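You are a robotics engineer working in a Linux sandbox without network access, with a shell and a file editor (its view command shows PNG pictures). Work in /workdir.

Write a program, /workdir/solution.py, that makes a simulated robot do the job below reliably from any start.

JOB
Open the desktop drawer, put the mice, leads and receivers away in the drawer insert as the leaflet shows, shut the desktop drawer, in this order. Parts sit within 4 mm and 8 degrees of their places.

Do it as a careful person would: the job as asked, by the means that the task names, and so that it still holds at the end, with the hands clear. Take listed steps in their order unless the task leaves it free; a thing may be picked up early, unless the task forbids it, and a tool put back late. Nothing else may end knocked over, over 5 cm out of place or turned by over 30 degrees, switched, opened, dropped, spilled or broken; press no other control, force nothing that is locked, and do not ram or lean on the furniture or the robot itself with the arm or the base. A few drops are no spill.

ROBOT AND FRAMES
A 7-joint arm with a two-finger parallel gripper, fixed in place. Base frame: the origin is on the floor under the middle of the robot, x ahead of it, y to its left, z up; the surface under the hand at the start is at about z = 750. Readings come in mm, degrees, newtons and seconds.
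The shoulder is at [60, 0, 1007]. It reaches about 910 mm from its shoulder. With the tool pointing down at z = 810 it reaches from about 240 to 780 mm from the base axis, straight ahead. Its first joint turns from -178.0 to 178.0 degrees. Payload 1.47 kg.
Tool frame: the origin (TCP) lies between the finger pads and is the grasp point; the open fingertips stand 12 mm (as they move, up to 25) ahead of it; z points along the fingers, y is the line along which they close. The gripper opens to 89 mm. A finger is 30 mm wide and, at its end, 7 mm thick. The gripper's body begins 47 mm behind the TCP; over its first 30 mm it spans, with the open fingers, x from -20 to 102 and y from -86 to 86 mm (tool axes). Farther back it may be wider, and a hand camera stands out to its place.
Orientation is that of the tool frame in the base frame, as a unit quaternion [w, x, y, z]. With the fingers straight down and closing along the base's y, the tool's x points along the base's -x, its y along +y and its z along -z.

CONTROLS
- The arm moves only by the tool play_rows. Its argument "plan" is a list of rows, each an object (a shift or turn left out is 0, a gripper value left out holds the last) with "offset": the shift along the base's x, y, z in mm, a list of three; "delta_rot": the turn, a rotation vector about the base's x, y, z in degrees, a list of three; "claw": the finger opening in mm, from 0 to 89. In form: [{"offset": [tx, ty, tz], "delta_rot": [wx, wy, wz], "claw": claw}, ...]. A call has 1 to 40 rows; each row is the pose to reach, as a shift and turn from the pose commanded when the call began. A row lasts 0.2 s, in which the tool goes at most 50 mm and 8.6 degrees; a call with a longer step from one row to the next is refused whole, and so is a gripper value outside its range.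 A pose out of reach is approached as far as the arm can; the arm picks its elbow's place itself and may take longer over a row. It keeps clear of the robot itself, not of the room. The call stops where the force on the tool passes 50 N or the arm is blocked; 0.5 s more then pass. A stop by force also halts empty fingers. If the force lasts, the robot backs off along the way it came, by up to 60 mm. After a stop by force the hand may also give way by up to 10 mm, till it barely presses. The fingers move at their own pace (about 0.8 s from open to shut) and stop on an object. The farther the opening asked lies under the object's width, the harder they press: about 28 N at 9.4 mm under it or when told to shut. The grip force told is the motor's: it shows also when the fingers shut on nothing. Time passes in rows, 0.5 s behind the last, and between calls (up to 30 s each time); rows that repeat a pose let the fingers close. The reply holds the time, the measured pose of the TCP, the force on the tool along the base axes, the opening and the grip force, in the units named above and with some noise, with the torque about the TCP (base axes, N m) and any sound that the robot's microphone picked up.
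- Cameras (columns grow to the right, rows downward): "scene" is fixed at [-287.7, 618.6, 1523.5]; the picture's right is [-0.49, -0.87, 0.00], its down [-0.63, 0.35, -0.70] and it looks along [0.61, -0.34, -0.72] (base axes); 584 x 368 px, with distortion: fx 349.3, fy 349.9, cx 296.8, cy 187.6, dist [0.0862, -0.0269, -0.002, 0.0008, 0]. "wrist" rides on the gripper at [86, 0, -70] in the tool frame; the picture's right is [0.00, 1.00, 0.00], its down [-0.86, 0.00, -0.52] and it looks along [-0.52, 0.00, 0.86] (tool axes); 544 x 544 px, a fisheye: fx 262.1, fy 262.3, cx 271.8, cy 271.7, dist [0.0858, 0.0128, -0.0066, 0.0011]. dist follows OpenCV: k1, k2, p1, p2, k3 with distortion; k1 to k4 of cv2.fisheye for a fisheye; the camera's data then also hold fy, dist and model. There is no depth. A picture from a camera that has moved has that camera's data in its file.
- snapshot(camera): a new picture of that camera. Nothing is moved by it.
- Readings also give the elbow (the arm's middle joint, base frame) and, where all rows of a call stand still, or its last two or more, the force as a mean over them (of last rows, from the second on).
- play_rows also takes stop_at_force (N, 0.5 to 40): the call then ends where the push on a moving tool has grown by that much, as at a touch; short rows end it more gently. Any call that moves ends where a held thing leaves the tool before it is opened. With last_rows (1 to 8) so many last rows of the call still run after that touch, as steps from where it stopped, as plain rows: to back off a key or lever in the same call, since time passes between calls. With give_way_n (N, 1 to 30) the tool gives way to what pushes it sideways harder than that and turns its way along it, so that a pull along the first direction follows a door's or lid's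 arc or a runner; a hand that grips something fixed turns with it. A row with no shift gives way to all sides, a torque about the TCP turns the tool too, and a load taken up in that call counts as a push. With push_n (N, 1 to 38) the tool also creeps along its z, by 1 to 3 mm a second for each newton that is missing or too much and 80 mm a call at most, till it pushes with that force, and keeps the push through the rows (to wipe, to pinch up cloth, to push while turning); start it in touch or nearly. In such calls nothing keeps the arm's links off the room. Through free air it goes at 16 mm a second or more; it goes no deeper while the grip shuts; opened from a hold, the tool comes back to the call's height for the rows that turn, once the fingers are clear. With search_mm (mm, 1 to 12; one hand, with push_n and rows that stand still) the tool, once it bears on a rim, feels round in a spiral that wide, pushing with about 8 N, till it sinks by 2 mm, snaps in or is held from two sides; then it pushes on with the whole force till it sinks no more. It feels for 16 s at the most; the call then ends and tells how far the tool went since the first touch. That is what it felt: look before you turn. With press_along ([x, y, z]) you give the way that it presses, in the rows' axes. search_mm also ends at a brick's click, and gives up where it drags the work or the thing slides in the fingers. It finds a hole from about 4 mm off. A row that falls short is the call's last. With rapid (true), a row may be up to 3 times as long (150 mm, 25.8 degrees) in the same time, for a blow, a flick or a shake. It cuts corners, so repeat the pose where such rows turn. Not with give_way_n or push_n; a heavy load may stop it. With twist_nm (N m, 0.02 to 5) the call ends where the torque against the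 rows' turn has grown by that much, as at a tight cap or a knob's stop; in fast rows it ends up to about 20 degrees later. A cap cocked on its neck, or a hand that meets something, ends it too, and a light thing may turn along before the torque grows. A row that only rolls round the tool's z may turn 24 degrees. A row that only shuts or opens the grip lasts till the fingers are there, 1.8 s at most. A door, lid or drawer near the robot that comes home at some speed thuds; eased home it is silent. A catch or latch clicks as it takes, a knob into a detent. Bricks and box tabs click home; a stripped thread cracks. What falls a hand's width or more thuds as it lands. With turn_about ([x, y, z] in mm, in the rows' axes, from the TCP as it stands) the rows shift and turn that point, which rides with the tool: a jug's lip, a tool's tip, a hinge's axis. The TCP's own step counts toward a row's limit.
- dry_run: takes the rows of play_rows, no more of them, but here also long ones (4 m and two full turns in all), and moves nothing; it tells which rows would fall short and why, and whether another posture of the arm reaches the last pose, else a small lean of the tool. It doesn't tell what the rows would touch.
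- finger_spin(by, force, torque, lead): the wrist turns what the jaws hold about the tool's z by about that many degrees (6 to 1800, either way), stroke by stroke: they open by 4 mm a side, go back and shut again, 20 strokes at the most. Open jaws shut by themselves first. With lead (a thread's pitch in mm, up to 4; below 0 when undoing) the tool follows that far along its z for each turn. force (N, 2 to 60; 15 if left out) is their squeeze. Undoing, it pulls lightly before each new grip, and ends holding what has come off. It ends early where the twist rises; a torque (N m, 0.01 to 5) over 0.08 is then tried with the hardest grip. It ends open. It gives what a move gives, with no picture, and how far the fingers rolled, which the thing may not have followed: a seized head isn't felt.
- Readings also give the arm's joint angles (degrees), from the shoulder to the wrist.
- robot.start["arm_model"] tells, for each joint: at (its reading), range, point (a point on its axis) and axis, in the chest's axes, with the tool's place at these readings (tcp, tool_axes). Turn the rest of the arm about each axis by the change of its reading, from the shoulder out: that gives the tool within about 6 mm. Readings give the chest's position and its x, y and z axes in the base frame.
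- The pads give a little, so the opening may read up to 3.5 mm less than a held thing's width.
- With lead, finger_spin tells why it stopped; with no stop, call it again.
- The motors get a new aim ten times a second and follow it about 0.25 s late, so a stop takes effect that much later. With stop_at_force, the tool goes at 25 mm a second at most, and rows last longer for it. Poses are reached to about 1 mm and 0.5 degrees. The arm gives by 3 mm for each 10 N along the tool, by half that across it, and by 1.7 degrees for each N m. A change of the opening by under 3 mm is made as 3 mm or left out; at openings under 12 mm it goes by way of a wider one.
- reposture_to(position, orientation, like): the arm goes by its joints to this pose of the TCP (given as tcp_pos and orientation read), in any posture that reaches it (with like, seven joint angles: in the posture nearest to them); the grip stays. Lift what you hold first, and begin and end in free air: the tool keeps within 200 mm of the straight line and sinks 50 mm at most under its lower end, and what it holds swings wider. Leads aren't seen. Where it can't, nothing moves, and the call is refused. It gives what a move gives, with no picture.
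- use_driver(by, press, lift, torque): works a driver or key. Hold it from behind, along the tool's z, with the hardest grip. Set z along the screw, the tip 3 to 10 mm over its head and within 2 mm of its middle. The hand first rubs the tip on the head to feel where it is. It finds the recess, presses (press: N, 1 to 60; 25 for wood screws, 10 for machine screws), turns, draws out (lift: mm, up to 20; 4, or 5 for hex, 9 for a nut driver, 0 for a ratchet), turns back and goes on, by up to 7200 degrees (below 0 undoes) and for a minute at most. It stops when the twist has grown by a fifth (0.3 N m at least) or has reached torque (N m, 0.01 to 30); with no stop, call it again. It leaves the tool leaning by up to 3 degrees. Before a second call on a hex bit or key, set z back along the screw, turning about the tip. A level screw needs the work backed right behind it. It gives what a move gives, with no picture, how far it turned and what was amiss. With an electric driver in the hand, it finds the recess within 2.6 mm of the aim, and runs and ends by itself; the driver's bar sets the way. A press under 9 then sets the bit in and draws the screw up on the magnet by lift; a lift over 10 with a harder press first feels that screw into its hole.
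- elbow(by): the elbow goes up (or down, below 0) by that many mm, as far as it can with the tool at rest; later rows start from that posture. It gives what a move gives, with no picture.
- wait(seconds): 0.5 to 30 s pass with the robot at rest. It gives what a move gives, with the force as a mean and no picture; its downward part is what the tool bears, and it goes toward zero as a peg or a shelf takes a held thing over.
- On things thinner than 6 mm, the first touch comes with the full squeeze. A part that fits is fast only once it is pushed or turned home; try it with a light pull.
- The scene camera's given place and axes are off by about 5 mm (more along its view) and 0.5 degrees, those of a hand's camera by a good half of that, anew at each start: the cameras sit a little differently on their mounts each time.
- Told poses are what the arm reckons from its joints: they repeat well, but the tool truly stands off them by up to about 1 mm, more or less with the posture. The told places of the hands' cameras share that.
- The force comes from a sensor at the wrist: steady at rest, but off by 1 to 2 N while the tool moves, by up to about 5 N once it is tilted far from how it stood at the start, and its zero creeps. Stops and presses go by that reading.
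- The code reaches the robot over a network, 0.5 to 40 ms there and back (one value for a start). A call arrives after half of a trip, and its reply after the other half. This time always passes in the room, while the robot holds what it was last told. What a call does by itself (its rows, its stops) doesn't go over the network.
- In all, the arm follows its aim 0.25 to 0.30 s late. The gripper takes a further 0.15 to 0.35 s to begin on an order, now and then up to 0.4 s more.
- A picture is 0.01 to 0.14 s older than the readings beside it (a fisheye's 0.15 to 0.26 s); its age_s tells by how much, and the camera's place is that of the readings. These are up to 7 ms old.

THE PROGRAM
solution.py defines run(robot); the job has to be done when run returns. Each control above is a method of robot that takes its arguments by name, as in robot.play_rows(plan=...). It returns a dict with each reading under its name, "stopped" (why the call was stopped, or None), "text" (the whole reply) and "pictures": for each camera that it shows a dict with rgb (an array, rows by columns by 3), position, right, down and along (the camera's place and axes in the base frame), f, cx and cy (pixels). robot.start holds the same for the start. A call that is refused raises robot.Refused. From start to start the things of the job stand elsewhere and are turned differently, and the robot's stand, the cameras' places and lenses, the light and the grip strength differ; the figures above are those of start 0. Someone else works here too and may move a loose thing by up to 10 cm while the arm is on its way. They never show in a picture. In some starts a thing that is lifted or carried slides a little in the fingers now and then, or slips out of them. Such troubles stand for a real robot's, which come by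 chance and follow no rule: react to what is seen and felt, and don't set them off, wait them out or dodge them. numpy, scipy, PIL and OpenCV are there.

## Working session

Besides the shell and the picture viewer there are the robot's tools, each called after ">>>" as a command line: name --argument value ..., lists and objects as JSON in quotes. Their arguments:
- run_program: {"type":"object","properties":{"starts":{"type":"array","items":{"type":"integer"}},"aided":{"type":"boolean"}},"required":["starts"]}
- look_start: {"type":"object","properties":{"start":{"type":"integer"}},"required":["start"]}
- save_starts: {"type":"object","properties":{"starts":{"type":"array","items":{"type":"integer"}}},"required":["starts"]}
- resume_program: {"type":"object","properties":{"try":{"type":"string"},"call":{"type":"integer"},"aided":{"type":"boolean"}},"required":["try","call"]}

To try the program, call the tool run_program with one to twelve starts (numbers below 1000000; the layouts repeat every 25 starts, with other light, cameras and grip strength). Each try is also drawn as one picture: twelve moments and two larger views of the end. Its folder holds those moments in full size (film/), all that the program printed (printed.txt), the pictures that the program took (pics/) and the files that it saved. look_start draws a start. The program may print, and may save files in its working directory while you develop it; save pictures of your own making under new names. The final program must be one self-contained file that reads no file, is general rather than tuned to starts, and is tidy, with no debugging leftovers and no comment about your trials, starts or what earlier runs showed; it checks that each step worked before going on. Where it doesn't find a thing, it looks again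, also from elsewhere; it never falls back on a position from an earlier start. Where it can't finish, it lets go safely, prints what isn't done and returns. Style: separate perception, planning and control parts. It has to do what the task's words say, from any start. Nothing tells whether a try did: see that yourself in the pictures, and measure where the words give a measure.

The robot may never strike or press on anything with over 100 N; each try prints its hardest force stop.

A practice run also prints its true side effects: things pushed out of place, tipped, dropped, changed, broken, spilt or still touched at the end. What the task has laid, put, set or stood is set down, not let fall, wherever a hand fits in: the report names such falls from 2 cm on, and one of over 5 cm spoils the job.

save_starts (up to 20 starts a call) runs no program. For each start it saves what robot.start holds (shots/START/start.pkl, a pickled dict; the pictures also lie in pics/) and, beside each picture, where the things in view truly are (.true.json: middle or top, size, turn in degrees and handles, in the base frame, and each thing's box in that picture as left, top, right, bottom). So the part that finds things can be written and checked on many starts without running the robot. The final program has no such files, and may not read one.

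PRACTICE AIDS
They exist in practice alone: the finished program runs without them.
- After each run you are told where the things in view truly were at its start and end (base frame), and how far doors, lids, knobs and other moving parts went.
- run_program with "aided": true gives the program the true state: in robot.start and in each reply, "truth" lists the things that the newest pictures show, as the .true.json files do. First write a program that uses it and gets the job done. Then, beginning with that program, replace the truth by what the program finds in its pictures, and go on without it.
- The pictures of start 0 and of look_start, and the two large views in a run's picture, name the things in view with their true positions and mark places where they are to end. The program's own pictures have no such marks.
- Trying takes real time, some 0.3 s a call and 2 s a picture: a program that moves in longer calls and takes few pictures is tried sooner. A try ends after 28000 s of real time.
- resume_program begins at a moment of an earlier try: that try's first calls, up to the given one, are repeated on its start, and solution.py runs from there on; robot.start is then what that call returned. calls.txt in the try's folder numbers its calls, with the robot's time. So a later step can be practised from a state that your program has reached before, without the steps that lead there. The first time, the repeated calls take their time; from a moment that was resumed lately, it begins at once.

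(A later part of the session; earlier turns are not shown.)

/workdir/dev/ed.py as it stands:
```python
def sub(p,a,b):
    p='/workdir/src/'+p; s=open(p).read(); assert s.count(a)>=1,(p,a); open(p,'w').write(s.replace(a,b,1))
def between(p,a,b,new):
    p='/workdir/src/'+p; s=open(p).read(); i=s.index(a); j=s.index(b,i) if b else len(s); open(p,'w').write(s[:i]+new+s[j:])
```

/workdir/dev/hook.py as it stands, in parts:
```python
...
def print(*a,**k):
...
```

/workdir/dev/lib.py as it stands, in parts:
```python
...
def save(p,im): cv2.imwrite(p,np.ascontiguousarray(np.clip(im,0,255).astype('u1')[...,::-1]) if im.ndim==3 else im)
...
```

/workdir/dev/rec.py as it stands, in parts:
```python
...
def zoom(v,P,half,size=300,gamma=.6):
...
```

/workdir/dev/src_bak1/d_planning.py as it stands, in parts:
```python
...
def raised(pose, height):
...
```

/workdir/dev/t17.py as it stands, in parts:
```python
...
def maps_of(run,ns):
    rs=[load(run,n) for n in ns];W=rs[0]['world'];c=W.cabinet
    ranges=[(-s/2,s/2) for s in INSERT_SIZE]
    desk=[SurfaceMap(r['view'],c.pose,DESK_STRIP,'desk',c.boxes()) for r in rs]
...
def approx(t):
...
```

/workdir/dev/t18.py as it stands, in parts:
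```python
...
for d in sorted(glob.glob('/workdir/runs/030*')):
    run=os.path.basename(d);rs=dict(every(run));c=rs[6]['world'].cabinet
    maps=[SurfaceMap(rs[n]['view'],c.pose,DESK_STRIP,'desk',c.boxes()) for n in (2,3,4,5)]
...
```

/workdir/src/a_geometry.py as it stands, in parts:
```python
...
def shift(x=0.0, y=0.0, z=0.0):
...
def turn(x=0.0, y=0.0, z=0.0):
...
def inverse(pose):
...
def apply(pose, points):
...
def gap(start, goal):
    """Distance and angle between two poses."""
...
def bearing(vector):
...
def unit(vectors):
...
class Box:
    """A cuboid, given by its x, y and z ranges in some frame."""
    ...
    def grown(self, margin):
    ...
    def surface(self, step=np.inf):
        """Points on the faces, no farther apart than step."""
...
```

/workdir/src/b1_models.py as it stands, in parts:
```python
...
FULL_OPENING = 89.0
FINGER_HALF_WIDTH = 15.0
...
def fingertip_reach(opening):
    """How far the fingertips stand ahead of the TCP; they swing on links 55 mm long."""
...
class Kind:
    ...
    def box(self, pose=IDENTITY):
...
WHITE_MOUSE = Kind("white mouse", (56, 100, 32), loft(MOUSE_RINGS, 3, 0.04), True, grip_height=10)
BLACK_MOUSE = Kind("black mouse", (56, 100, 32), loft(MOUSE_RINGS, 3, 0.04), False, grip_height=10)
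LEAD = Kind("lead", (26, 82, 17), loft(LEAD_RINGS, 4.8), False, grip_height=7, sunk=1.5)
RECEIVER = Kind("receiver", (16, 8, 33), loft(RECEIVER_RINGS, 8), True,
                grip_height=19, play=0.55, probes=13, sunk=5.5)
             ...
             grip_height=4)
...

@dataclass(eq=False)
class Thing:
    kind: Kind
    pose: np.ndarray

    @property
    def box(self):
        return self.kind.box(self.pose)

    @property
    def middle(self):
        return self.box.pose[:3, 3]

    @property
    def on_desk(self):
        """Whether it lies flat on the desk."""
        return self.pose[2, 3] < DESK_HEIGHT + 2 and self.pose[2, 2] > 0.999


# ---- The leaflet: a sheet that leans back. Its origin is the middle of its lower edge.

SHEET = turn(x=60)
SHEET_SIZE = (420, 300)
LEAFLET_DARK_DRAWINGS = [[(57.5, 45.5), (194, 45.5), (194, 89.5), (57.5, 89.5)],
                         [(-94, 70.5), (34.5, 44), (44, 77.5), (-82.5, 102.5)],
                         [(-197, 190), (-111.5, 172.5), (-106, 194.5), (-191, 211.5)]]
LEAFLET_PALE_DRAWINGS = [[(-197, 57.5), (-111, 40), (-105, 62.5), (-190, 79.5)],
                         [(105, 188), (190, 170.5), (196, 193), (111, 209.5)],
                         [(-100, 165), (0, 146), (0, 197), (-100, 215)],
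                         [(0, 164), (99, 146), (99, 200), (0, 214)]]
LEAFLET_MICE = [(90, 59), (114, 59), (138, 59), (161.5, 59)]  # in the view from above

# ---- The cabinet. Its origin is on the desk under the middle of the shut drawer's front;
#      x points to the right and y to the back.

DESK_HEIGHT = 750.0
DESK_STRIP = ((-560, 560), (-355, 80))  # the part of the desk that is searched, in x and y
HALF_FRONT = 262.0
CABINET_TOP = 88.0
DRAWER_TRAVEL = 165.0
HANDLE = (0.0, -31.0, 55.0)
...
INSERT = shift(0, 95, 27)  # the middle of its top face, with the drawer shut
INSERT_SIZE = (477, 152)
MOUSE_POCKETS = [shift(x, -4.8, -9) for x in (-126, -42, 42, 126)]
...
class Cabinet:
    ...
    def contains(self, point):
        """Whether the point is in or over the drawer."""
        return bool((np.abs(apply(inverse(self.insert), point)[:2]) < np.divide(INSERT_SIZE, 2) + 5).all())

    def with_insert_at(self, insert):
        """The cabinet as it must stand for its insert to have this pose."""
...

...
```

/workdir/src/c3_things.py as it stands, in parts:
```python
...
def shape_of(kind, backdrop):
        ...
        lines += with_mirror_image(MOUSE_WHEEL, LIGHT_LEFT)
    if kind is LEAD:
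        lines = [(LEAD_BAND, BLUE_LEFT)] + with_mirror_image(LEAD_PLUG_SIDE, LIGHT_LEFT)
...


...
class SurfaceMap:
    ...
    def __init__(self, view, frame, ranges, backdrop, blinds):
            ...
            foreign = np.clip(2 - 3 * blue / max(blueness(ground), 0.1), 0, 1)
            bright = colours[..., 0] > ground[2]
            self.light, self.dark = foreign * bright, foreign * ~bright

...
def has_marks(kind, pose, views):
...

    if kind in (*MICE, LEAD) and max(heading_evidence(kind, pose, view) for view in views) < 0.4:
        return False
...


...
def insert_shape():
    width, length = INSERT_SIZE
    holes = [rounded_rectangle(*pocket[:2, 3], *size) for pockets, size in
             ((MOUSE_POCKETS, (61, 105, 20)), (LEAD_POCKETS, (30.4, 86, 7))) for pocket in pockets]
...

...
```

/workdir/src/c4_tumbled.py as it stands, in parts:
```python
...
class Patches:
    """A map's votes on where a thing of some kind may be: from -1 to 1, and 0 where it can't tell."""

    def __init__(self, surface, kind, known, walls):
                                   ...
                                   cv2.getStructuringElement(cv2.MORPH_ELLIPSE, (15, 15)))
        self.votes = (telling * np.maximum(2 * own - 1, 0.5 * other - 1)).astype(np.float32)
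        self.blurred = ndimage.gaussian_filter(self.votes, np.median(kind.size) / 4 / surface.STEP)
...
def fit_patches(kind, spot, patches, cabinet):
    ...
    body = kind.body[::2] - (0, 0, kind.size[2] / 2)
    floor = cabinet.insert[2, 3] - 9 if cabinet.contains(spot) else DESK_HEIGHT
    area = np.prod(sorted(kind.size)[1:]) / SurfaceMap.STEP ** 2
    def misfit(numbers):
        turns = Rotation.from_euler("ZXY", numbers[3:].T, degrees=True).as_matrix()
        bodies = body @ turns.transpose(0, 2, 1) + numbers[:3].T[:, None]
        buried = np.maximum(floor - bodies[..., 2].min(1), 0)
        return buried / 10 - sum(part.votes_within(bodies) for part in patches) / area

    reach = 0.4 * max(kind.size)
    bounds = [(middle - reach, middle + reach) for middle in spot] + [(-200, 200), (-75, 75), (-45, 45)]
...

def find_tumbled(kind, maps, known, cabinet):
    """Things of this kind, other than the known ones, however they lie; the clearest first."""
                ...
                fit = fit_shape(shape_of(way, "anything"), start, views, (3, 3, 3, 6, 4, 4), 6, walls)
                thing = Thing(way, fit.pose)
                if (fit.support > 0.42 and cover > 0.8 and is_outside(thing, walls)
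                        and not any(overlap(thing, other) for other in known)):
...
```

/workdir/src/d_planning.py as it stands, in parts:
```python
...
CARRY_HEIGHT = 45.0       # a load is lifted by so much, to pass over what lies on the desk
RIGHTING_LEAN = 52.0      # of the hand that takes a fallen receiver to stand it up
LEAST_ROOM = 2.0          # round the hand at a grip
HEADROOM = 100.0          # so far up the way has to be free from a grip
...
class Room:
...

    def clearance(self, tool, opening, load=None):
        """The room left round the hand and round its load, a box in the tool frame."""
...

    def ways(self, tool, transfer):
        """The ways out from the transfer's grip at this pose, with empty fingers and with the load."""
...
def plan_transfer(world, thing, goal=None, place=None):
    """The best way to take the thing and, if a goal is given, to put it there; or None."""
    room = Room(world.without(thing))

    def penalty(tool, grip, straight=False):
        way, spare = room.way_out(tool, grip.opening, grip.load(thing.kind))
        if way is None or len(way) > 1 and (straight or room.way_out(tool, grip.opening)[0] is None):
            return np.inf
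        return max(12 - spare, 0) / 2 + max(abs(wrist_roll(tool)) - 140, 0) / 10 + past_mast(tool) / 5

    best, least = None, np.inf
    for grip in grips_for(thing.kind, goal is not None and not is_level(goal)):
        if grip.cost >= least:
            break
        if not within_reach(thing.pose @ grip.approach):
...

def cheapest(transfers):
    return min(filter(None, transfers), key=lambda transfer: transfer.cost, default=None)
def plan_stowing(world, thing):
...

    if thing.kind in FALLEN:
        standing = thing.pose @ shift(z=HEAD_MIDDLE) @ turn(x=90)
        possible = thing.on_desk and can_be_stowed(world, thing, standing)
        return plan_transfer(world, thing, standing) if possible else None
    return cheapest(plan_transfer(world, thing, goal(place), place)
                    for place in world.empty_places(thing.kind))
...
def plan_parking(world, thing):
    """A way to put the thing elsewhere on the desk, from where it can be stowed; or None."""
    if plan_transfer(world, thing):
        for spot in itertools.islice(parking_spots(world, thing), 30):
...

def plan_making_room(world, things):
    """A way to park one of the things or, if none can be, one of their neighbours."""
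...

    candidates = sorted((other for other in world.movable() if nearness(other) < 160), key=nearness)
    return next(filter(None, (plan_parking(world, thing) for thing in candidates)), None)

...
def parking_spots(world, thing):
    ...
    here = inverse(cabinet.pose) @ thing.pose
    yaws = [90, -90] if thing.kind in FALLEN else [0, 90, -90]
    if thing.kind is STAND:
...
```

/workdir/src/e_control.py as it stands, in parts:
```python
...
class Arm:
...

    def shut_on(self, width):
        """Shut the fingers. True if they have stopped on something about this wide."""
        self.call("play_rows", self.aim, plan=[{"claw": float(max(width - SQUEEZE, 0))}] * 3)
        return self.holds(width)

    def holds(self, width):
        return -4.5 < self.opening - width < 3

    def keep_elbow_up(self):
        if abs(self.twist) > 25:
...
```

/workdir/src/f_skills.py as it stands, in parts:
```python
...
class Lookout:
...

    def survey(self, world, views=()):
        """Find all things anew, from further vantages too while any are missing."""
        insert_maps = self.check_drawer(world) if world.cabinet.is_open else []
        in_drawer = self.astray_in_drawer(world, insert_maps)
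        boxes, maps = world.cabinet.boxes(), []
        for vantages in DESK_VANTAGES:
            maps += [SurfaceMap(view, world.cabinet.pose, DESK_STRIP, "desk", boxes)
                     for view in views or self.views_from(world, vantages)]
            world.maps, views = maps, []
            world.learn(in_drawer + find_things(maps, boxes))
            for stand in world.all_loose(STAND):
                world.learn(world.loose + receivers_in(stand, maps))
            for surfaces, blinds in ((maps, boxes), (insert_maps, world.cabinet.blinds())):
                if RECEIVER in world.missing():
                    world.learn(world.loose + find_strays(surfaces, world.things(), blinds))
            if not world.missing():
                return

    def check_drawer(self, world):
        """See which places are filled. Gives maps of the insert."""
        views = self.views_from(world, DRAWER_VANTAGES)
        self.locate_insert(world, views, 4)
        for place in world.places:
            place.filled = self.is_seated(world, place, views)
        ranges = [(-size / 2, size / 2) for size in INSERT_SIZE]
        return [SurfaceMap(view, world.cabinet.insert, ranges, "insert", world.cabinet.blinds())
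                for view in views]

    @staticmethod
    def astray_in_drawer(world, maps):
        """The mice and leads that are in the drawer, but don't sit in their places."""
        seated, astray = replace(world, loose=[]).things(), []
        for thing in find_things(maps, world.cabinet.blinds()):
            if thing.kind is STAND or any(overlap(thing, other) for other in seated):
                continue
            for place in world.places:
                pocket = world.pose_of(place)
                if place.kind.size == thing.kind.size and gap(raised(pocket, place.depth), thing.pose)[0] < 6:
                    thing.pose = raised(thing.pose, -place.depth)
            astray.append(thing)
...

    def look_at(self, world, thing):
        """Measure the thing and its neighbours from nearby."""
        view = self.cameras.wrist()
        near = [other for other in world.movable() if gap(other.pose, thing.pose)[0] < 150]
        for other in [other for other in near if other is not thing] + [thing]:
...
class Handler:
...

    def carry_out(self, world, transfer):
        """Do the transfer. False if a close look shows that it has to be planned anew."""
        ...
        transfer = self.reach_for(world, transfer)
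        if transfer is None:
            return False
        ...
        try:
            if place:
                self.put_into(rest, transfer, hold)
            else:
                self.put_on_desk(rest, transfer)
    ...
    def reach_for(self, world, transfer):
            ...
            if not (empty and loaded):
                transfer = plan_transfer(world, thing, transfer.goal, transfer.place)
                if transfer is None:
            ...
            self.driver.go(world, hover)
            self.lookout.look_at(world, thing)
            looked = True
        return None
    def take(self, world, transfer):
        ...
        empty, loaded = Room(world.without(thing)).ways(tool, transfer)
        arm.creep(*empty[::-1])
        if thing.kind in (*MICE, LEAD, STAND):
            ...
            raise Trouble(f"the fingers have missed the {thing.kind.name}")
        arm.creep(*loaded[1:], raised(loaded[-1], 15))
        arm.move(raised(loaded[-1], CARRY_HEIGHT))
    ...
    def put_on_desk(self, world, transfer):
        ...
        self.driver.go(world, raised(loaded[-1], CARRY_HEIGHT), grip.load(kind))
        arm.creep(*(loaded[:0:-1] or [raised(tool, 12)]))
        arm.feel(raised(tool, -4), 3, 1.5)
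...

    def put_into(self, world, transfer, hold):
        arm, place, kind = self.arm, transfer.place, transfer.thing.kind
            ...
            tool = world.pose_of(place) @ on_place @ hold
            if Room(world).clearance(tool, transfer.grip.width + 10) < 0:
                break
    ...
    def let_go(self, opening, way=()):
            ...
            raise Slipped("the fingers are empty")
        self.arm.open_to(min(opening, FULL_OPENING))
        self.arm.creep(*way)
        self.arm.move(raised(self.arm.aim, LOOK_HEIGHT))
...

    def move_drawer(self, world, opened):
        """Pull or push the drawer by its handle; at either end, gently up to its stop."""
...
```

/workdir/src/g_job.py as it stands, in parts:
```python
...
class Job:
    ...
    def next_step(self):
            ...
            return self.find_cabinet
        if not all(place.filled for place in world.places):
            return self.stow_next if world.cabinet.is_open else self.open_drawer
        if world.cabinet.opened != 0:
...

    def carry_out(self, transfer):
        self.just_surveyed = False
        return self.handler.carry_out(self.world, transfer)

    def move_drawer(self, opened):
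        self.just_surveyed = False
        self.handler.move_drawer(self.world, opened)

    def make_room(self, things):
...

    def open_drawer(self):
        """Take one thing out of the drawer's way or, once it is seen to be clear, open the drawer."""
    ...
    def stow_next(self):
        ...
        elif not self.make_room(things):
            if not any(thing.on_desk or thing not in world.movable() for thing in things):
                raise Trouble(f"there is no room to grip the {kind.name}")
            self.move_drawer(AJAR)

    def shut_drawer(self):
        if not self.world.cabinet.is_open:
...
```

```bash
cd /workdir/dev; sed -i "s/c=rs\[6\]\['world'\].cabinet/c=next(r['world'] for r in rs.values() if 'world' in r).cabinet/" t18.py; python t18.py; cat > /tmp/t.py <<'EOF'
import sys;sys.path.insert(0,'/workdir/dev')
from t17 import *
rs,c,desk,ins,T=maps_of('029_start7',range(32,41));known=[approx(t) for t in T if t['tilt']<2 or t['tilt']>170]
P=[Patches(m,LEAD,known,[w.grown(1) for w in c.boxes()[:-1]]) for m in desk+ins]
for s in itertools.islice(likely_spots(LEAD,P,c),4):
    Q=[p for p in P if abs(p.votes_for(s[None])[0])>.02];pose,cov=fit_patches(LEAD,s,Q,c)
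    print(apply(inverse(c.pose),s).round(),np.array([p.votes_for(s[None])[0] for p in Q]),apply(inverse(c.pose),Thing(LEAD,pose).middle).round(),cov)
f=lambda p:(p.votes.T[::-1]*127+128)
save('/tmp/o.png',cv2.resize(np.hstack([np.vstack([f(p)[:,:100] for p in P[9+i::3]]) for i in range(3)]),None,fx=3,fy=3).astype('u1'))
EOF
python /tmp/t.py
```

```text
desk black mouse 24 min [1.69 0.59] med [2.31 0.67] max [2.88 0.79]
desk lead 24 min [1.03 0.82] med [1.18 0.85] max [1.57 0.9 ]
desk white mouse 24 min [2.68 0.76] med [3.13 0.86] max [3.55 0.91]
insert 0 13 min [1.   0.39] med [1.  1.4] max [1.   2.61]
insert 1 1 min [0.81 0.65] med [0.81 0.65] max [0.81 0.65]
insert 2 1 min [0.64 0.74] med [0.64 0.74] max [0.64 0.74]
insert 3 1 min [0.45 1.08] med [0.45 1.08] max [0.45 1.08]
insert 4 3 min [0.29 0.88] med [0.34 0.92] max [0.35 1.14]
insert 5 2 min [0.18 0.25] med [0.18 0.6 ] max [0.18 0.96]
insert 6 1 min [0.08 0.39] med [0.08 0.39] max [0.08 0.39]
insert 7 2 min [0. 0.] med [0.06 1.63] max [0.12 3.27]
insert 8 11 min [0. 0.] med [0. 0.] max [0. 0.]
seated black mouse 39 min [1.95 0.51 0.15 0.05] med [2.21 0.71 0.78 0.25] max [2.6  0.8  1.8  1.19]
seated lead 30 min [1.06 0.59 0.29 0.  ] med [1.35 0.7  1.07 0.36] max [1.77 0.8  2.47 1.38]
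seated receiver 24 min [0.   0.58 0.12 0.09] med [0.   0.87 0.77 1.72] max [ 0.    0.92  1.29 11.1 ]
seated white mouse 43 min [2.76 0.8  0.14 0.  ] med [3.14 0.88 0.93 0.17] max [3.54 0.92 1.82 0.9 ]
[-139. -108.   55.] [0.98 1.   1.   0.99 1.   1.   0.98] [-154. -116.   52.] 5.563887261927802
[-173. -121.   21.] [0.83 0.98 0.81 0.99 0.88 0.89 0.75] [-154. -117.   51.] 5.580267909240677
[-131.  -49.   46.] [0.76 1.   0.9  0.95 0.49 0.93 0.23] [-138.  -88.   52.] 4.922598212200891
[-122. -113.    8.] [ 0.07  1.    0.98  0.8  -0.16  0.29  0.99  0.96] [-142. -118.   39.] 5.084788934054504
```

View /tmp/o.png

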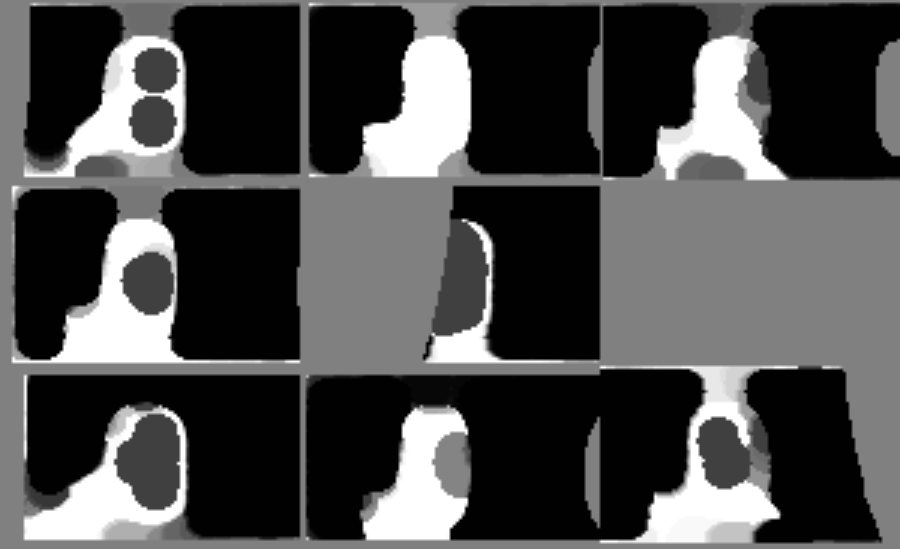

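```bash
cd /workdir; cat > /tmp/e.py <<'EOF'
import sys; sys.path.insert(0,'/workdir/dev')
from ed import *
between('c4_tumbled.py','        if kind is LEAD:','        self.votes =','''        if kind is LEAD:  # fill in its plug, drop thin lines, and bridge its band
            own = own * telling
            for operation, size in ((cv2.MORPH_CLOSE, 3), (cv2.MORPH_OPEN, 5), (cv2.MORPH_CLOSE, 15)):
                own = cv2.morphologyEx(own, operation, cv2.getStructuringElement(cv2.MORPH_ELLIPSE, (size, size)))
''')
sub('c3_things.py','for view in views) < 0.4:','for view in views) < 0.5:')
EOF
python /tmp/e.py; cd dev; python t17.py | grep -v "stray\|mouse"
```

```text
024 2s lead 0 [175. -93.  34.] tied lead [ 0.  0. -1.] tilt 2 180
none lead 5
none lead 10
025 flat lead 90 [  25. -223.   13.] tied lead [1. 1. 0.] tilt 90 90
025 2s lead 0 [-53. -99.  31.] tied lead [ 1. -0. -1.] tilt 10 171
029 flat lead 0 [ 213. -225.    8.] tied lead [1. 0. 0.] tilt 0 180
029 2s lead 0 [-134. -125.   80.] tied lead [0. 0. 1.] tilt 40 40
```

```bash
cd /workdir/dev; cat > /tmp/t.py <<'EOF'
import sys;sys.path.insert(0,'/workdir/dev')
from t17 import *
rs,c,desk,ins,T=maps_of('024_start100',range(19,24));known=[approx(t) for t in T if t['tilt']<2]
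for k in (WHITE_MOUSE,WHITE_MOUSE,BLACK_MOUSE,LEAD): known+=find_tumbled(k,ins,known,c)[:1]
P=[Patches(m,LEAD,known,[w.grown(1) for w in c.boxes()[:-1]]) for m in ins]
for s in itertools.islice(likely_spots(LEAD,P,c),4):
    Q=[p for p in P if abs(p.votes_for(s[None])[0])>.02];pose,cov=fit_patches(LEAD,s,Q,c)
    f=fit_shape(shape_of(LEAD,'anything'),pose,[p.surface.view for p in Q],(3,3,3,6,4,4),6,c.boxes()[:-1])
    print(apply(inverse(c.pose),s).round(),np.array([p.votes_for(s[None])[0] for p in Q]),apply(inverse(c.pose),Thing(LEAD,pose).middle).round(),cov,f.support,apply(inverse(c.pose),Thing(LEAD,f.pose).middle).round())
f=lambda p:(p.votes.T[::-1]*127+128)
a=cv2.resize(np.hstack([f(p)[:,50:140] for p in P]),None,fx=3,fy=3).astype('u1')
b=np.hstack([zoom(r['view'],c.at(0,-130,60),60,270) for r in rs])
save('/tmp/o.png',np.vstack([np.dstack([a]*3),b]))
EOF
python /tmp/t.py
```

```text
[  -8. -138.   76.] [0.39 0.38 0.58] [   2. -167.   64.] 0.3577856395745257 0.29403251926249946 [   4. -163.   61.]
```

View /tmp/o.png

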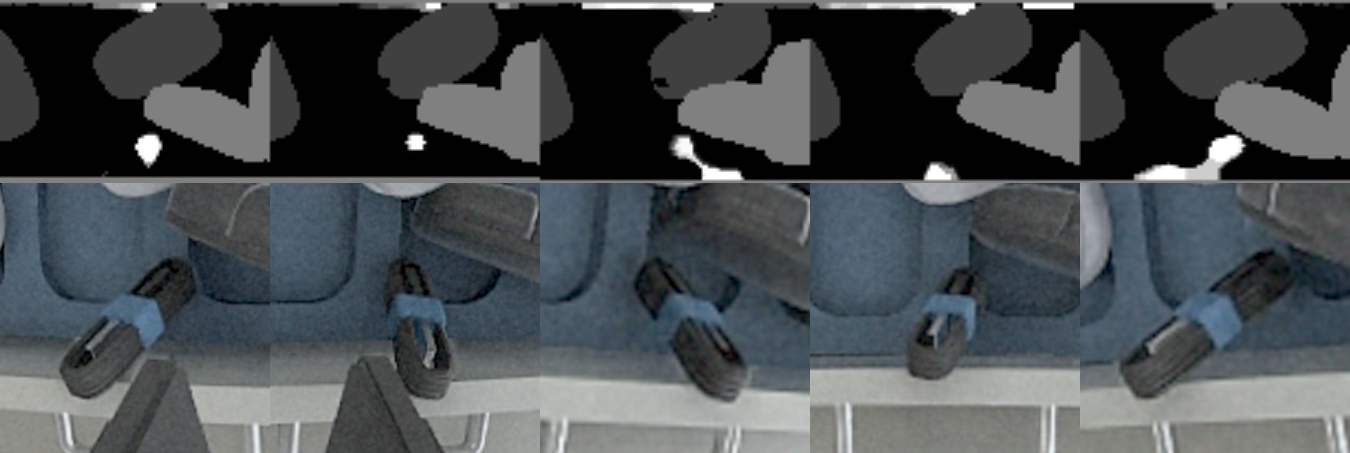

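```bash
cd /workdir; cat > /tmp/e.py <<'EOF'
import sys; sys.path.insert(0,'/workdir/dev')
from ed import *
between('c4_tumbled.py','        if kind is LEAD:','        self.votes =','')
sub('c4_tumbled.py','''    floor = cabinet.insert''','''    pieces = [body]
    if kind is LEAD:  # dark on either side of its band
        pieces = [body.clip((-50, low, -50), (50, high, 50)) for low, high in ((-50, -8), (8, 50))]
    floor = cabinet.insert''')
between('c4_tumbled.py','        bodies = body @ turns','    reach = 0.4','''        bodies = np.array(pieces)[:, None] @ turns.transpose(0, 2, 1) + numbers[:3].T[:, None]
        buried = np.maximum(floor - bodies[..., 2].min((0, 2)), 0)
        return buried / 10 - sum(part.votes_within(piece) for part in patches for piece in bodies) / area

''')
sub('c4_tumbled.py','cover > 0.8','cover > 0.5')
sub('c4_tumbled.py','reach = 0.4 * max','reach = 0.45 * max')
EOF
python /tmp/e.py; cd dev; python t17.py | grep -v "stray\|mouse"; python /tmp/t.py
```

```text
024 4s lead 0 [ 183. -140.   38.] tied lead [-28. -39.   3.] tilt 9 180
none lead 5
none lead 10
025 flat lead 90 [  25. -223.   13.] tied lead [1. 1. 0.] tilt 90 90
025 5s lead 0 [-53. -99.  31.] tied lead [ 1. -0. -1.] tilt 10 171
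029 flat lead 0 [ 213. -225.    8.] tied lead [1. 0. 0.] tilt 0 180
029 2s lead 0 [-134. -125.   80.] tied lead [0. 0. 1.] tilt 40 40
[167. -70.  38.] [0.82 0.58 0.8  0.57] [151. -73.  54.] 0.942331048419728 0.45532123576610384 [150. -74.  52.]
[  10. -117.   38.] [ 0.53  0.13  0.26 -0.19  0.54] [  16. -160.   70.] 0.3425932250779951 0.4505259921989259 [  16. -159.   70.]
[  -8. -138.   80.] [0.41 0.29 0.43] [  -8. -149.  107.] 0.3540016651326221 0.3730745908568209 [  -8. -149.  105.]
[10.  2. 42.] [ 0.23  0.06  0.32  0.34 -0.07] [-14.   8.  46.] 0.45239290763782974 0.35272317221775973 [-15.   5.  47.]
```

```bash
cd /workdir; cat > /tmp/e.py <<'EOF'
import sys; sys.path.insert(0,'/workdir/dev')
from ed import *
sub('c4_tumbled.py','''        self.votes =''','''        if kind is LEAD:  # its band and its plug make gaps in it
            own = cv2.morphologyEx(own * telling * (ndimage.maximum_filter(light, 3) < 0.5), cv2.MORPH_CLOSE,
                                   cv2.getStructuringElement(cv2.MORPH_ELLIPSE, (13, 13)))
        self.votes =''')
between('c4_tumbled.py','    pieces = [body]','    floor = cab','')
between('c4_tumbled.py','        bodies = np.array(pieces)','    reach = 0.4','''        bodies = body @ turns.transpose(0, 2, 1) + numbers[:3].T[:, None]
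        buried = np.maximum(floor - bodies[..., 2].min(1), 0)
        return buried / 10 - sum(part.votes_within(bodies) for part in patches) / area

''')
sub('c4_tumbled.py','np.maximum(2 * own - 1, 0.5 * other - 1)','np.maximum(1.6 * own - 0.6, 0.3 * other - 0.6)')
sub('c4_tumbled.py','from -1 to 1, and 0 where it can\'t tell','above 0 for, below 0 against')
sub('c3_things.py','''            bright = colours[..., 0] > ground[2]
            self.light, self.dark = foreign * bright, foreign * ~bright''','''            tone = colours[..., 0] / ground[2]
            self.light, self.dark = foreign * (tone > 1), foreign * (tone < 0.75)''')
EOF
python /tmp/e.py; cd dev; python t17.py; python /tmp/t.py
```

```text
024 2s white mouse 180 [ 20. -37.  40.] white tra [-0.  0. -1.] tilt 169 168
024 2s white mouse 180 [-127.  -64.   33.] white tra [-0.  1. -1.] tilt 180 179
024 3s black mouse 90 [ 64. -92.  50.] black tra [ 0. -3. -2.] tilt 95 94
024 1s lead 0 [175. -93.  35.] tied lead [ 0. -0. -0.] tilt 0 180
024 1s lead 0 [   2. -130.   66.] tied lead [ 1. -1. -1.] tilt 65 63
025 flat white mouse 180 [ 126. -247.   16.] white tra [1. 1. 0.] tilt 180 177
025 flat lead 90 [  25. -223.   13.] tied lead [1. 1. 0.] tilt 90 90
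025 4s black mouse 180 [  60. -117.   36.] black tra [  1.  -3. -14.] tilt 159 18
025 2s lead 0 [-53. -99.  31.] tied lead [ 0. -0. -1.] tilt 10 171
025 stray receiver 69.28 [ 186. -186.    8.] white rec [-0.  0.  0.] tilt 90 90
025 stray receiver 0 [-200. -113.   31.] white rec [ 0. -1.  0.] tilt 90 90
029 flat white mouse 180 [-113. -237.   16.] white tra [-0.  2.  0.] tilt 180 176
029 flat lead 0 [ 213. -225.    8.] tied lead [1. 0. 0.] tilt 0 180
029 1s lead 0 [-134. -125.   80.] tied lead [0. 0. 1.] tilt 40 40
029 stray receiver 0 [-179. -119.   31.] white rec [1. 1. 0.] tilt 90 90
[   5. -121.   46.] [0.79 0.77 0.65 0.72 0.72] [   3. -132.   65.] 1.634028695567931 0.6308380666612455 [   2. -131.   65.]
[  -8. -138.   93.] [ 0.37  0.63 -0.03] [   2. -131.   64.] 0.9867866825180132 0.6836806695400166 [   2. -130.   65.]
[-3.  6. 34.] [ 0.21  0.13  0.29  0.31 -0.15] [-20.  10.  43.] 0.3508262810403543 0.34318715613796824 [-18.   5.  43.]
[235.   6.  30.] [0.17 0.05 0.4 ] [236.   5.  37.] 0.21526577859913415 0.3004722835865482 [233.   5.  39.]
```

```bash
cd /workdir; cat > /tmp/e.py <<'EOF'
import sys; sys.path.insert(0,'/workdir/dev')
from ed import *
# ---------- perception
between('c4_tumbled.py','                thing = Thing(way, fit.pose)',None,'''                thing = Thing(way, levelled(fit.pose))
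                marked = way in MICE and has_marks(way, fit.pose, views)
                if (fit.support > (0.6 if kind is RECEIVER else 0.42) and cover > 0.5 and is_outside(thing, walls)
                        and not any(overlap(thing, other) for other in known)):
                    found.append((fit.support * cover * (1 + 0.1 * fit.pose[2, 2] + 0.25 * marked), thing))
    return best_first(found)


def searches_for(kind, world, desk, insert, thorough):
    """What one search after another finds of a kind that is missing; desk and insert are maps."""
    cabinet = world.cabinet
    if kind is RECEIVER:
        yield find_strays(desk, world.things(), cabinet.boxes())
        yield find_strays(insert, world.things(), cabinet.blinds())
    if insert:
        yield find_tumbled(kind, insert, world.things(), cabinet)
    if thorough:
        ways = [way for way in FALLEN if way.standing is kind and kind is not RECEIVER]
        yield [thing for thing in find_things(desk, ways, cabinet.boxes())
               if not any(overlap(thing, other) for other in world.things())]
        yield find_tumbled(kind, desk + insert, world.things(), cabinet)


def take_stock(world, desk, insert, thorough):
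    """Find the loose things anew, in maps of the desk and of the insert."""
    world.maps = desk
    world.learn(find_things(desk, (*MICE, LEAD, STAND), world.cabinet.boxes()))
    for stand in world.all_loose(STAND):
        world.learn(world.loose + receivers_in(stand, desk))
    for kind in world.missing():
        for found in searches_for(kind, world, desk, insert, thorough):
            world.learn(world.loose + found)
            if kind not in world.missing():
                break
''')
sub('c4_tumbled.py','def find_tumbled(','''def levelled(pose):
    """The pose, laid flat on the desk if it is nearly so."""
    if pose[2, 3] > DESK_HEIGHT + 4 or pose[2, 2] < 0.99:
        return pose
    return shift(*pose[:2, 3], DESK_HEIGHT) @ turn(z=bearing(pose[:3, 0]))


def find_tumbled(''')
# ---------- planning
sub('d_planning.py','RIGHTING_LEAN = 52.0      # of the hand that takes a fallen receiver to stand it up\n','')
between('d_planning.py','    def clearance(','    def ways(','''    def clearance(self, tool, opening, load=None, touched=()):
        """The room left round the hand and round its load, a box in the tool frame.

        The load may brush along the touched obstacles.
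        """
        points, count = hand_points(round(opening))
        fingers, rest = np.split(apply(tool, points), [count])
        lowest = fingers[fingers[:, 2] < fingers[:, 2].min() + 15]
        rooms = [least_distance(rest, self.obstacles + self.floors) - 3, least_distance(fingers, self.obstacles),
                 3 * least_distance(lowest, self.floors) + 5]
        if load:
            points = apply(tool, load.surface(10))
            rooms += [least_distance(points, [box for box in self.obstacles if box not in touched]),
                      least_distance(points, self.floors) + 7]
        return min(rooms)

    def way_out(self, tool, opening, load=None):
        """Poses that lead from a grip to where the way up is free, and the room left on the way.

        From under the drawer's handle a load is drawn forward. Empty fingers pass along the thing,
        and go back along themselves where one of them is under it.
        """
        if not (within_reach(tool) and within_reach(raised(tool, HEADROOM))):
            return None, 0.0
        at_grip = self.clearance(tool, opening)
        if at_grip < LEAST_ROOM:
            return None, 0.0
        points = apply(tool, load.surface(10)) if load else None
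        touched = [box for box in self.obstacles if load and least_distance(points, [box], 5) < LEAST_ROOM]
        forward, along = -self.cabinet.pose[:3, 1], unit(tool[:3, 0] * (1, 1, 0))
        sidestep = shift(*35 * (forward if load else along * np.sign(along @ forward)))
        ways = [[tool], [tool, raised(tool, 5), sidestep @ raised(tool, 5)]]
        for way in [[tool, tool @ shift(z=-45)]] if abs(tool[2, 1]) > 0.5 and not load else ways:
            room = at_grip
            for pose in way[1:] + [raised(way[-1], height) for height in np.linspace(20, HEADROOM, 5)]:
                room = min(room, self.clearance(pose, opening, load, touched))
                if room < LEAST_ROOM:
                    break
            else:
                return way, room
        return None, 0.0

''')
between('d_planning.py','@dataclass(eq=False)\nclass Grip','def cheapest','''@dataclass(eq=False)
class Grip:
    hold: np.ndarray      # the tool in the thing's frame, once the fingers are shut
    approach: np.ndarray  # the same before; the fingers may come aslant and right the thing
    width: float
    opening: float
    cost: float

    def load(self, kind):
        return kind.box(inverse(self.hold))


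def grip_at(kind, azimuth, lean=0, aside=0, slant=0, lift=0, skew=0, up=(0, 0, 1)):
    """A grip with the fingertips' middle so far aside, towards the camera, of the thing's middle.

    Lean, slant and skew turn the hand about its y, x and z from upright; up is in the thing's frame.
    """
    width = kind.size[0 if azimuth % 180 else 1]
    cost = abs(lean) / 6 + abs(aside) / 5 + abs(slant) / 2 + lift + abs(skew) / 4 + 10 * (azimuth % 180 == 0)
    x, y, z = apply(turn(z=-azimuth), up)
    roll, lean = np.degrees(np.arctan2(-y, z)), lean - np.degrees(np.arcsin(x))
    height = kind.grip_height + lift + FINGER_HALF_WIDTH * abs(np.sin(np.radians(lean)))
    middle = turn(z=azimuth) @ shift(z=kind.size[2] / 2)
    tips = shift(aside, 0, height - kind.size[2] / 2)
    tool = pointing_down(0, lean) @ shift(z=-fingertip_reach(width))
    askew = middle @ turn(x=roll) @ turn(z=skew)
    span = max(width, 2 * np.abs(apply(inverse(askew), kind.body)[:, 1]).max() - 2)
    return Grip(middle @ tips @ tool, askew @ tips @ turn(x=slant) @ tool, width,
                min(span + FINGER_PLAY, FULL_OPENING), cost)


@functools.lru_cache(maxsize=32)
def grips_for(kind, up=None):
    """The ways to take a thing from above, plainest first. For one that is astray, up is given."""
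    small = kind.name == RECEIVER.name
    azimuths = (90, -90, 0, 180) if kind is LEAD or up and kind.size[1] < FULL_OPENING else (90, -90)
    if up:
        lifts = np.multiply((0, 0.2, 0.4), kind.size[2] - kind.grip_height)
        more = [(0, 9, -9) if small else (0, 12, -12, 24, -24), (0, 12, -12), lifts,
                (0, 22, -22) if small else [0], [up]]
    else:
        more = [] if small else [(0, 11, -11), (0, 9, -9)]
    choices = itertools.product(azimuths, (0, 10, -10, 18, -18, 28), *more)
    return sorted((grip_at(kind, *choice) for choice in choices), key=lambda grip: grip.cost)


def rightings_for(kind):
    """Grips on a fallen thing, each with a pose in its frame in which it stands or tips upright."""
    def tipped(rotation, y=0):
        pose = shift(y=y) @ turn(*rotation) @ shift(z=-kind.size[2] / 2)
        return raised(pose, -kind.box(pose).surface()[:, 2].min())

    if kind in LYING_RECEIVERS:
        return [(grip_at(kind, -90, lean=52, aside=-1.3), tipped((90, 0, 0)))]
    if kind in MICE_ON_BACK:  # end over end, to come down where it lay
        return [(grip_at(kind, -90 * end, lean=60, aside=-15), tipped((118 * end, 0, 0), 39 * end))
                for end in (1, -1)]
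    lift, angle = (9, 45) if kind is LEAD_ON_SIDE else (0, 38)
    return [(grip_at(kind, azimuth, lift=lift), tipped((0, -angle, 0))) for azimuth in (90, -90)]


@dataclass(eq=False)
class Transfer:
    thing: Thing
    grip: Grip
    goal: np.ndarray
    cost: float
    place: Place = None  # if the goal is in the insert


def grips_on(world, thing):
    return grips_for(thing.kind, tuple(thing.pose[2, :3].round(3)) if thing in world.astray() else None)


def penalty(room, kind, tool, grip, straight=False):
    """The cost of having the hand with its load at this pose; infinite where it can't be."""
    way, spare = room.way_out(tool, grip.opening, grip.load(kind))
    if way is None or straight and len(way) > 1 or room.way_out(tool, grip.opening)[0] is None:
        return np.inf
    return max(12 - spare, 0) / 2 + max(abs(wrist_roll(tool)) - 140, 0) / 10 + past_mast(tool) / 5


def plan_transfer(world, thing, goal, place=None, grips=None):
    """The best way to take the thing and put it at the goal, or None."""
    room, best, least = Room(world.without(thing)), None, np.inf
    for grip in grips or grips_on(world, thing):
        if grip.cost >= least:
            break
        if not within_reach(thing.pose @ grip.approach):
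            continue
        if place and room.hides(raised(goal @ grip.hold, place.depth + HOVER), goal[:3, 3]):
            continue
        cost = grip.cost + penalty(room, thing.kind, goal @ grip.hold, grip, bool(place))
        if cost < least:
            cost += penalty(room, thing.kind, thing.pose @ grip.approach, grip)
            if cost < least:
                best, least = Transfer(thing, grip, goal, cost, place), cost
    return best


''')
between('d_planning.py','    if thing.kind in FALLEN:\n        standing','    return cheapest(plan_transfer(world, thing, goal(place)','''    if thing.kind.standing:
        return cheapest(plan_transfer(world, thing, thing.pose @ tipped, grips=[grip])
                        for grip, tipped in rightings_for(thing.kind))
''')
between('d_planning.py','''    if plan_transfer(world, thing):''','def plan_making_room','''    room = Room(world.without(thing))
    usable = (grip for grip in grips_on(world, thing)
              if penalty(room, thing.kind, thing.pose @ grip.approach, grip) < np.inf)
    grips = list(itertools.islice(usable, 30))
    for spot in itertools.islice(parking_spots(world, thing), 60 if grips else 0):
        transfer = plan_transfer(world, thing, spot, grips=grips)
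        if transfer and can_be_stowed(world, thing, spot):
            return transfer
    return None


''')
sub('d_planning.py','''    candidates = sorted((other for other in world.movable() if nearness(other) < 160), key=nearness)''',
'''    candidates = sorted((other for other in world.movable() if nearness(other) < 160),
                        key=lambda other: (nearness(other), -other.middle[2]))''')
sub('d_planning.py','yaws = [90, -90] if thing.kind in FALLEN else [0, 90, -90]','yaws = [0, 90, -90]')
# ---------- skills
between('f_skills.py','    def survey(','    def look_at','''    def survey(self, world, views=()):
        """Find all things anew, from further vantages too while any are missing."""
        fresh = self.check_drawer(world) if world.cabinet.is_open else []
        cabinet, desk, insert = world.cabinet, [], []
        for vantages in DESK_VANTAGES:
            views = views or self.views_from(world, vantages)
            desk += [SurfaceMap(view, cabinet.pose, DESK_STRIP, "desk", cabinet.boxes()) for view in views]
            insert += [SurfaceMap(view, cabinet.insert, INSERT_RANGES, "insert", cabinet.blinds())
                       for view in fresh + views if cabinet.is_open]
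            take_stock(world, desk, insert, thorough=vantages is DESK_VANTAGES[-1])
            if not world.missing():
                return
            fresh, views = [], []

    def check_drawer(self, world):
        """See whether what was put into the insert still sits there. Gives the views."""
        views = self.views_from(world, DRAWER_VANTAGES)
        self.locate_insert(world, views, 4, least_seen=0.25)
        for place in world.places:
            place.filled = place.stowed and self.is_seated(world, place, views)
        return views

    @staticmethod
    def locate_insert(world, views, error, blinds=(), least_seen=0.0):
        blinds = [world.cabinet.front_box(), *blinds] + [thing.box.grown(3) for thing in world.things()]
        fit = fit_insert(world.cabinet.insert, views, error, blinds)
        if fit.support > 0.5 and fit.seen > least_seen:
            world.cabinet = world.cabinet.with_insert_at(fit.pose)

    @staticmethod
    def is_seated(world, place, views):
        kind, pose = place.kind, world.pose_of(place)
        fit = fit_thing(kind, pose, views, 3, "insert", [world.cabinet.front_box()])
        distance, angle = gap(fit.pose, pose)
        square = angle < (20 if kind is RECEIVER else 6)  # a receiver's slot leaves it no play
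        return (fit.support > 0.4 and distance < (4.5 if place.filled else 3.5) and square
                and has_marks(kind, fit.pose, views))

''')
sub('f_skills.py','near = [other for other in world.movable() if gap(other.pose, thing.pose)[0] < 150]','near = [other for other in world.loose if other.on_desk and gap(other.pose, thing.pose)[0] < 150]')
sub('f_skills.py','''        if place:
            if not self.lookout''','''        if place:
            place.stowed = True
            if not self.lookout''')
between('f_skills.py','''                transfer = plan_transfer(world, thing, transfer.goal, transfer.place)''','''                if transfer is None''','''                grips = [transfer.grip] if thing.kind.standing else None
                transfer = plan_transfer(world, thing, transfer.goal, transfer.place, grips)
''')
sub('f_skills.py','''            self.lookout.look_at(world, thing)
''','''            if thing not in world.astray():
                self.lookout.look_at(world, thing)
''')
between('f_skills.py','        arm.creep(*empty[::-1])','''        arm.creep(*loaded[1:], raised''','''        arm.creep(*empty[:0:-1])
        if arm.feel(tool, 8, 5) and gap(arm.pose, tool)[0] > 5:
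            raise Trouble("the hand has met something")
        if thing.on_desk and thing.kind in (*MICE, LEAD, STAND):
            self.lookout.check_unmoved(world, thing)
        off_x, _, off_z = apply(inverse(tool), arm.pose[:3, 3])
        if not arm.shut_on(None if thing in world.astray() else grip.width):
            raise Trouble(f"the fingers have missed the {thing.kind.name}")
''')
between('f_skills.py','        arm.creep(*(loaded[:0:-1] or','''    def put_into''','''        arm.creep(*loaded[:0:-1])
        if len(loaded) > 1 or not arm.feel(raised(tool, 12), 3, 5):
            arm.feel(raised(tool, -15), 3, 1.5)
        self.let_go(grip.opening, [arm.aim @ inverse(tool) @ pose for pose in empty[1:]])

''')
sub('f_skills.py','if Room(world).clearance(tool, transfer.grip.width + 10) < 0:','if Room(world).clearance(raised(tool, 3), transfer.grip.width + 10) < 0:')
sub('f_skills.py','self.arm.open_to(min(opening, FULL_OPENING))\n        self.arm.creep(*way)','self.arm.open_to(min(max(opening, self.arm.opening + 8), FULL_OPENING))\n        self.arm.creep(*way)')
between('e_control.py','    def shut_on','    def keep_elbow_up','''    def shut_on(self, width):
        """Shut the fingers. True if they have stopped on something about this wide, or of any width."""
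        self.call("play_rows", self.aim, plan=[{"claw": float(max((width or 0) - SQUEEZE, 0))}] * 3)
        return self.holds_something if width is None else -4.5 < self.opening - width < 3

''')
sub('b1_models.py','INSERT_SIZE = (477, 152)','INSERT_RANGES = ((-238.5, 238.5), (-76, 76))')
between('b1_models.py','        return bool((np.abs(apply(inverse(self.insert)','    def with_insert_at','''        return bool(Box(*INSERT_RANGES, (-30, 200), self.insert).distance(point) < 5)

''')
sub('c3_things.py','    width, length = INSERT_SIZE\n','')
# ---------- job
sub('g_job.py','''        if not all(place.filled for place in world.places):
            return self.stow''','''        if world.astray():
            return self.rescue
        if not all(place.filled for place in world.places):
            return self.stow''')
between('g_job.py','    def carry_out','    def move_drawer','''    def carry_out(self, transfer):
        """Do the transfer, and see how a thing that had fallen has come to lie."""
        self.just_surveyed, thing = False, transfer.thing
        had_fallen = thing.kind.standing or thing in self.world.astray()
        if self.handler.carry_out(self.world, transfer) and had_fallen:
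            self.survey()

''')
sub('g_job.py','''    def open_drawer(self):''','''    def rescue(self):
        """Lay a thing that is astray on the desk, or make room for that."""
        world, things = self.world, self.world.astray()
        if self.make_room(things):
            return
        inside = [thing for thing in things if world.cabinet.contains(thing.middle)]
        beside = [(thing.box.distance(world.pose_of(place)[:3, 3]), place)
                  for thing in inside for place in world.places if place.filled]
        distance, place = min(beside, key=lambda entry: entry[0], default=(np.inf, None))
        if distance < 90:
            place.filled = False
            world.loose.append(Thing(place.kind, world.pose_of(place)))
        elif not inside and world.cabinet.is_open:
            self.move_drawer(AJAR)
            self.survey()
        else:
            raise Trouble(f"there is no room to grip the {things[0].kind.name}")

    def open_drawer(self):''')
between('g_job.py','''            if not any(thing.on_desk or thing not in''','''            self.move_drawer(AJAR)

    def shut''','')
EOF
python /tmp/e.py; sed -i 's/INSERT_SIZE\]/(477,152)]/' dev/t17.py; sed -n '/def stow_next/,/def shut_drawer/p' src/g_job.py; cat dev/t9.py; cat dev/drop.py
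```

```text
    def stow_next(self):
        world = self.world
        kind = next(kind for kind in STOWING_ORDER if world.empty_places(kind))
        things = world.all_loose(kind)
        if not things:
            raise Trouble(f"a {kind.name} is not to be seen")
        transfer = cheapest(plan_stowing(world, thing) for thing in things)
        if transfer:
            self.carry_out(transfer)
        elif not self.make_room(things):
            self.move_drawer(AJAR)

    def shut_drawer(self):
from t8 import *
class Bare:
    def shows_bare(s,p): return np.ones(len(p),bool)
def d(tr):
    h=tr.grip.hold
    return '%s az%d l%d c%.0f'%(tr.thing.kind.name[0],bearing(h[:3,0]),round(np.degrees(np.arcsin(h[2,0]))),tr.cost)
for i in map(int,sys.argv[1:]) if sys.argv[1:] else range(25):
    cab,th=layout(i);W=World(cab,places_for([WHITE_MOUSE]*2+[BLACK_MOUSE]*2),th,[Bare()]);t0=time.time();out=[];home=None
    def park(things):
        global home
        tr=plan_making_room(W,things)
        if not tr: out.append('NOPARK '+things[0].kind.name);return False
        if tr.thing.kind is STAND and home is None: home=tr.thing.pose
        out.append('P:'+d(tr)+' d%d'%gap(tr.thing.pose,tr.goal)[0]);W.loose=W.without(tr.thing).loose+W.moved(tr.thing,tr.goal);return True
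    for _ in range(15):
        t=in_the_way(W)
        if not t or not park(t): break
    out.append('OPEN');W.cabinet.opened=165.
    for k in STOWING_ORDER:
        for _ in range(6):
            if not W.empty_places(k): break
            tr=cheapest(plan_stowing(W,t) for t in W.all_loose(k))
            if tr: out.append(d(tr));W.loose=W.without(tr.thing).loose;tr.place.filled=True
            elif not park(W.all_loose(k)): break
    W.cabinet.opened=0
    if home is not None: out.append('home %s'%bool(plan_transfer(W,W.all_loose(STAND)[0],home)))
    print(i,' | '.join(out),round(time.time()-t0,1),flush=True)

_DROPS=DROPLIST
_pi=Handler.put_into
def _drop(self,world,transfer,hold):
    kind=transfer.thing.kind
    if _DROPS and kind.name==_DROPS[0][0]:
        _,x,y,z,yaw=_DROPS.pop(0)
        goal=world.cabinet.pose@shift(x,y,z)@turn(z=yaw)@inverse(world.cabinet.pose@shift(*apply(inverse(world.cabinet.pose),transfer.goal[:3,3])))@transfer.goal@hold
        self.driver.go(world,raised(goal,30),transfer.grip.load(kind)); self.arm.move(goal)
        self.arm.open_to(kind.size[0]+20)
        _log('DROPPED at',x,y,z)
        raise Slipped('practice drop')
    return _pi(self,world,transfer,hold)
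Handler.put_into=_drop
```

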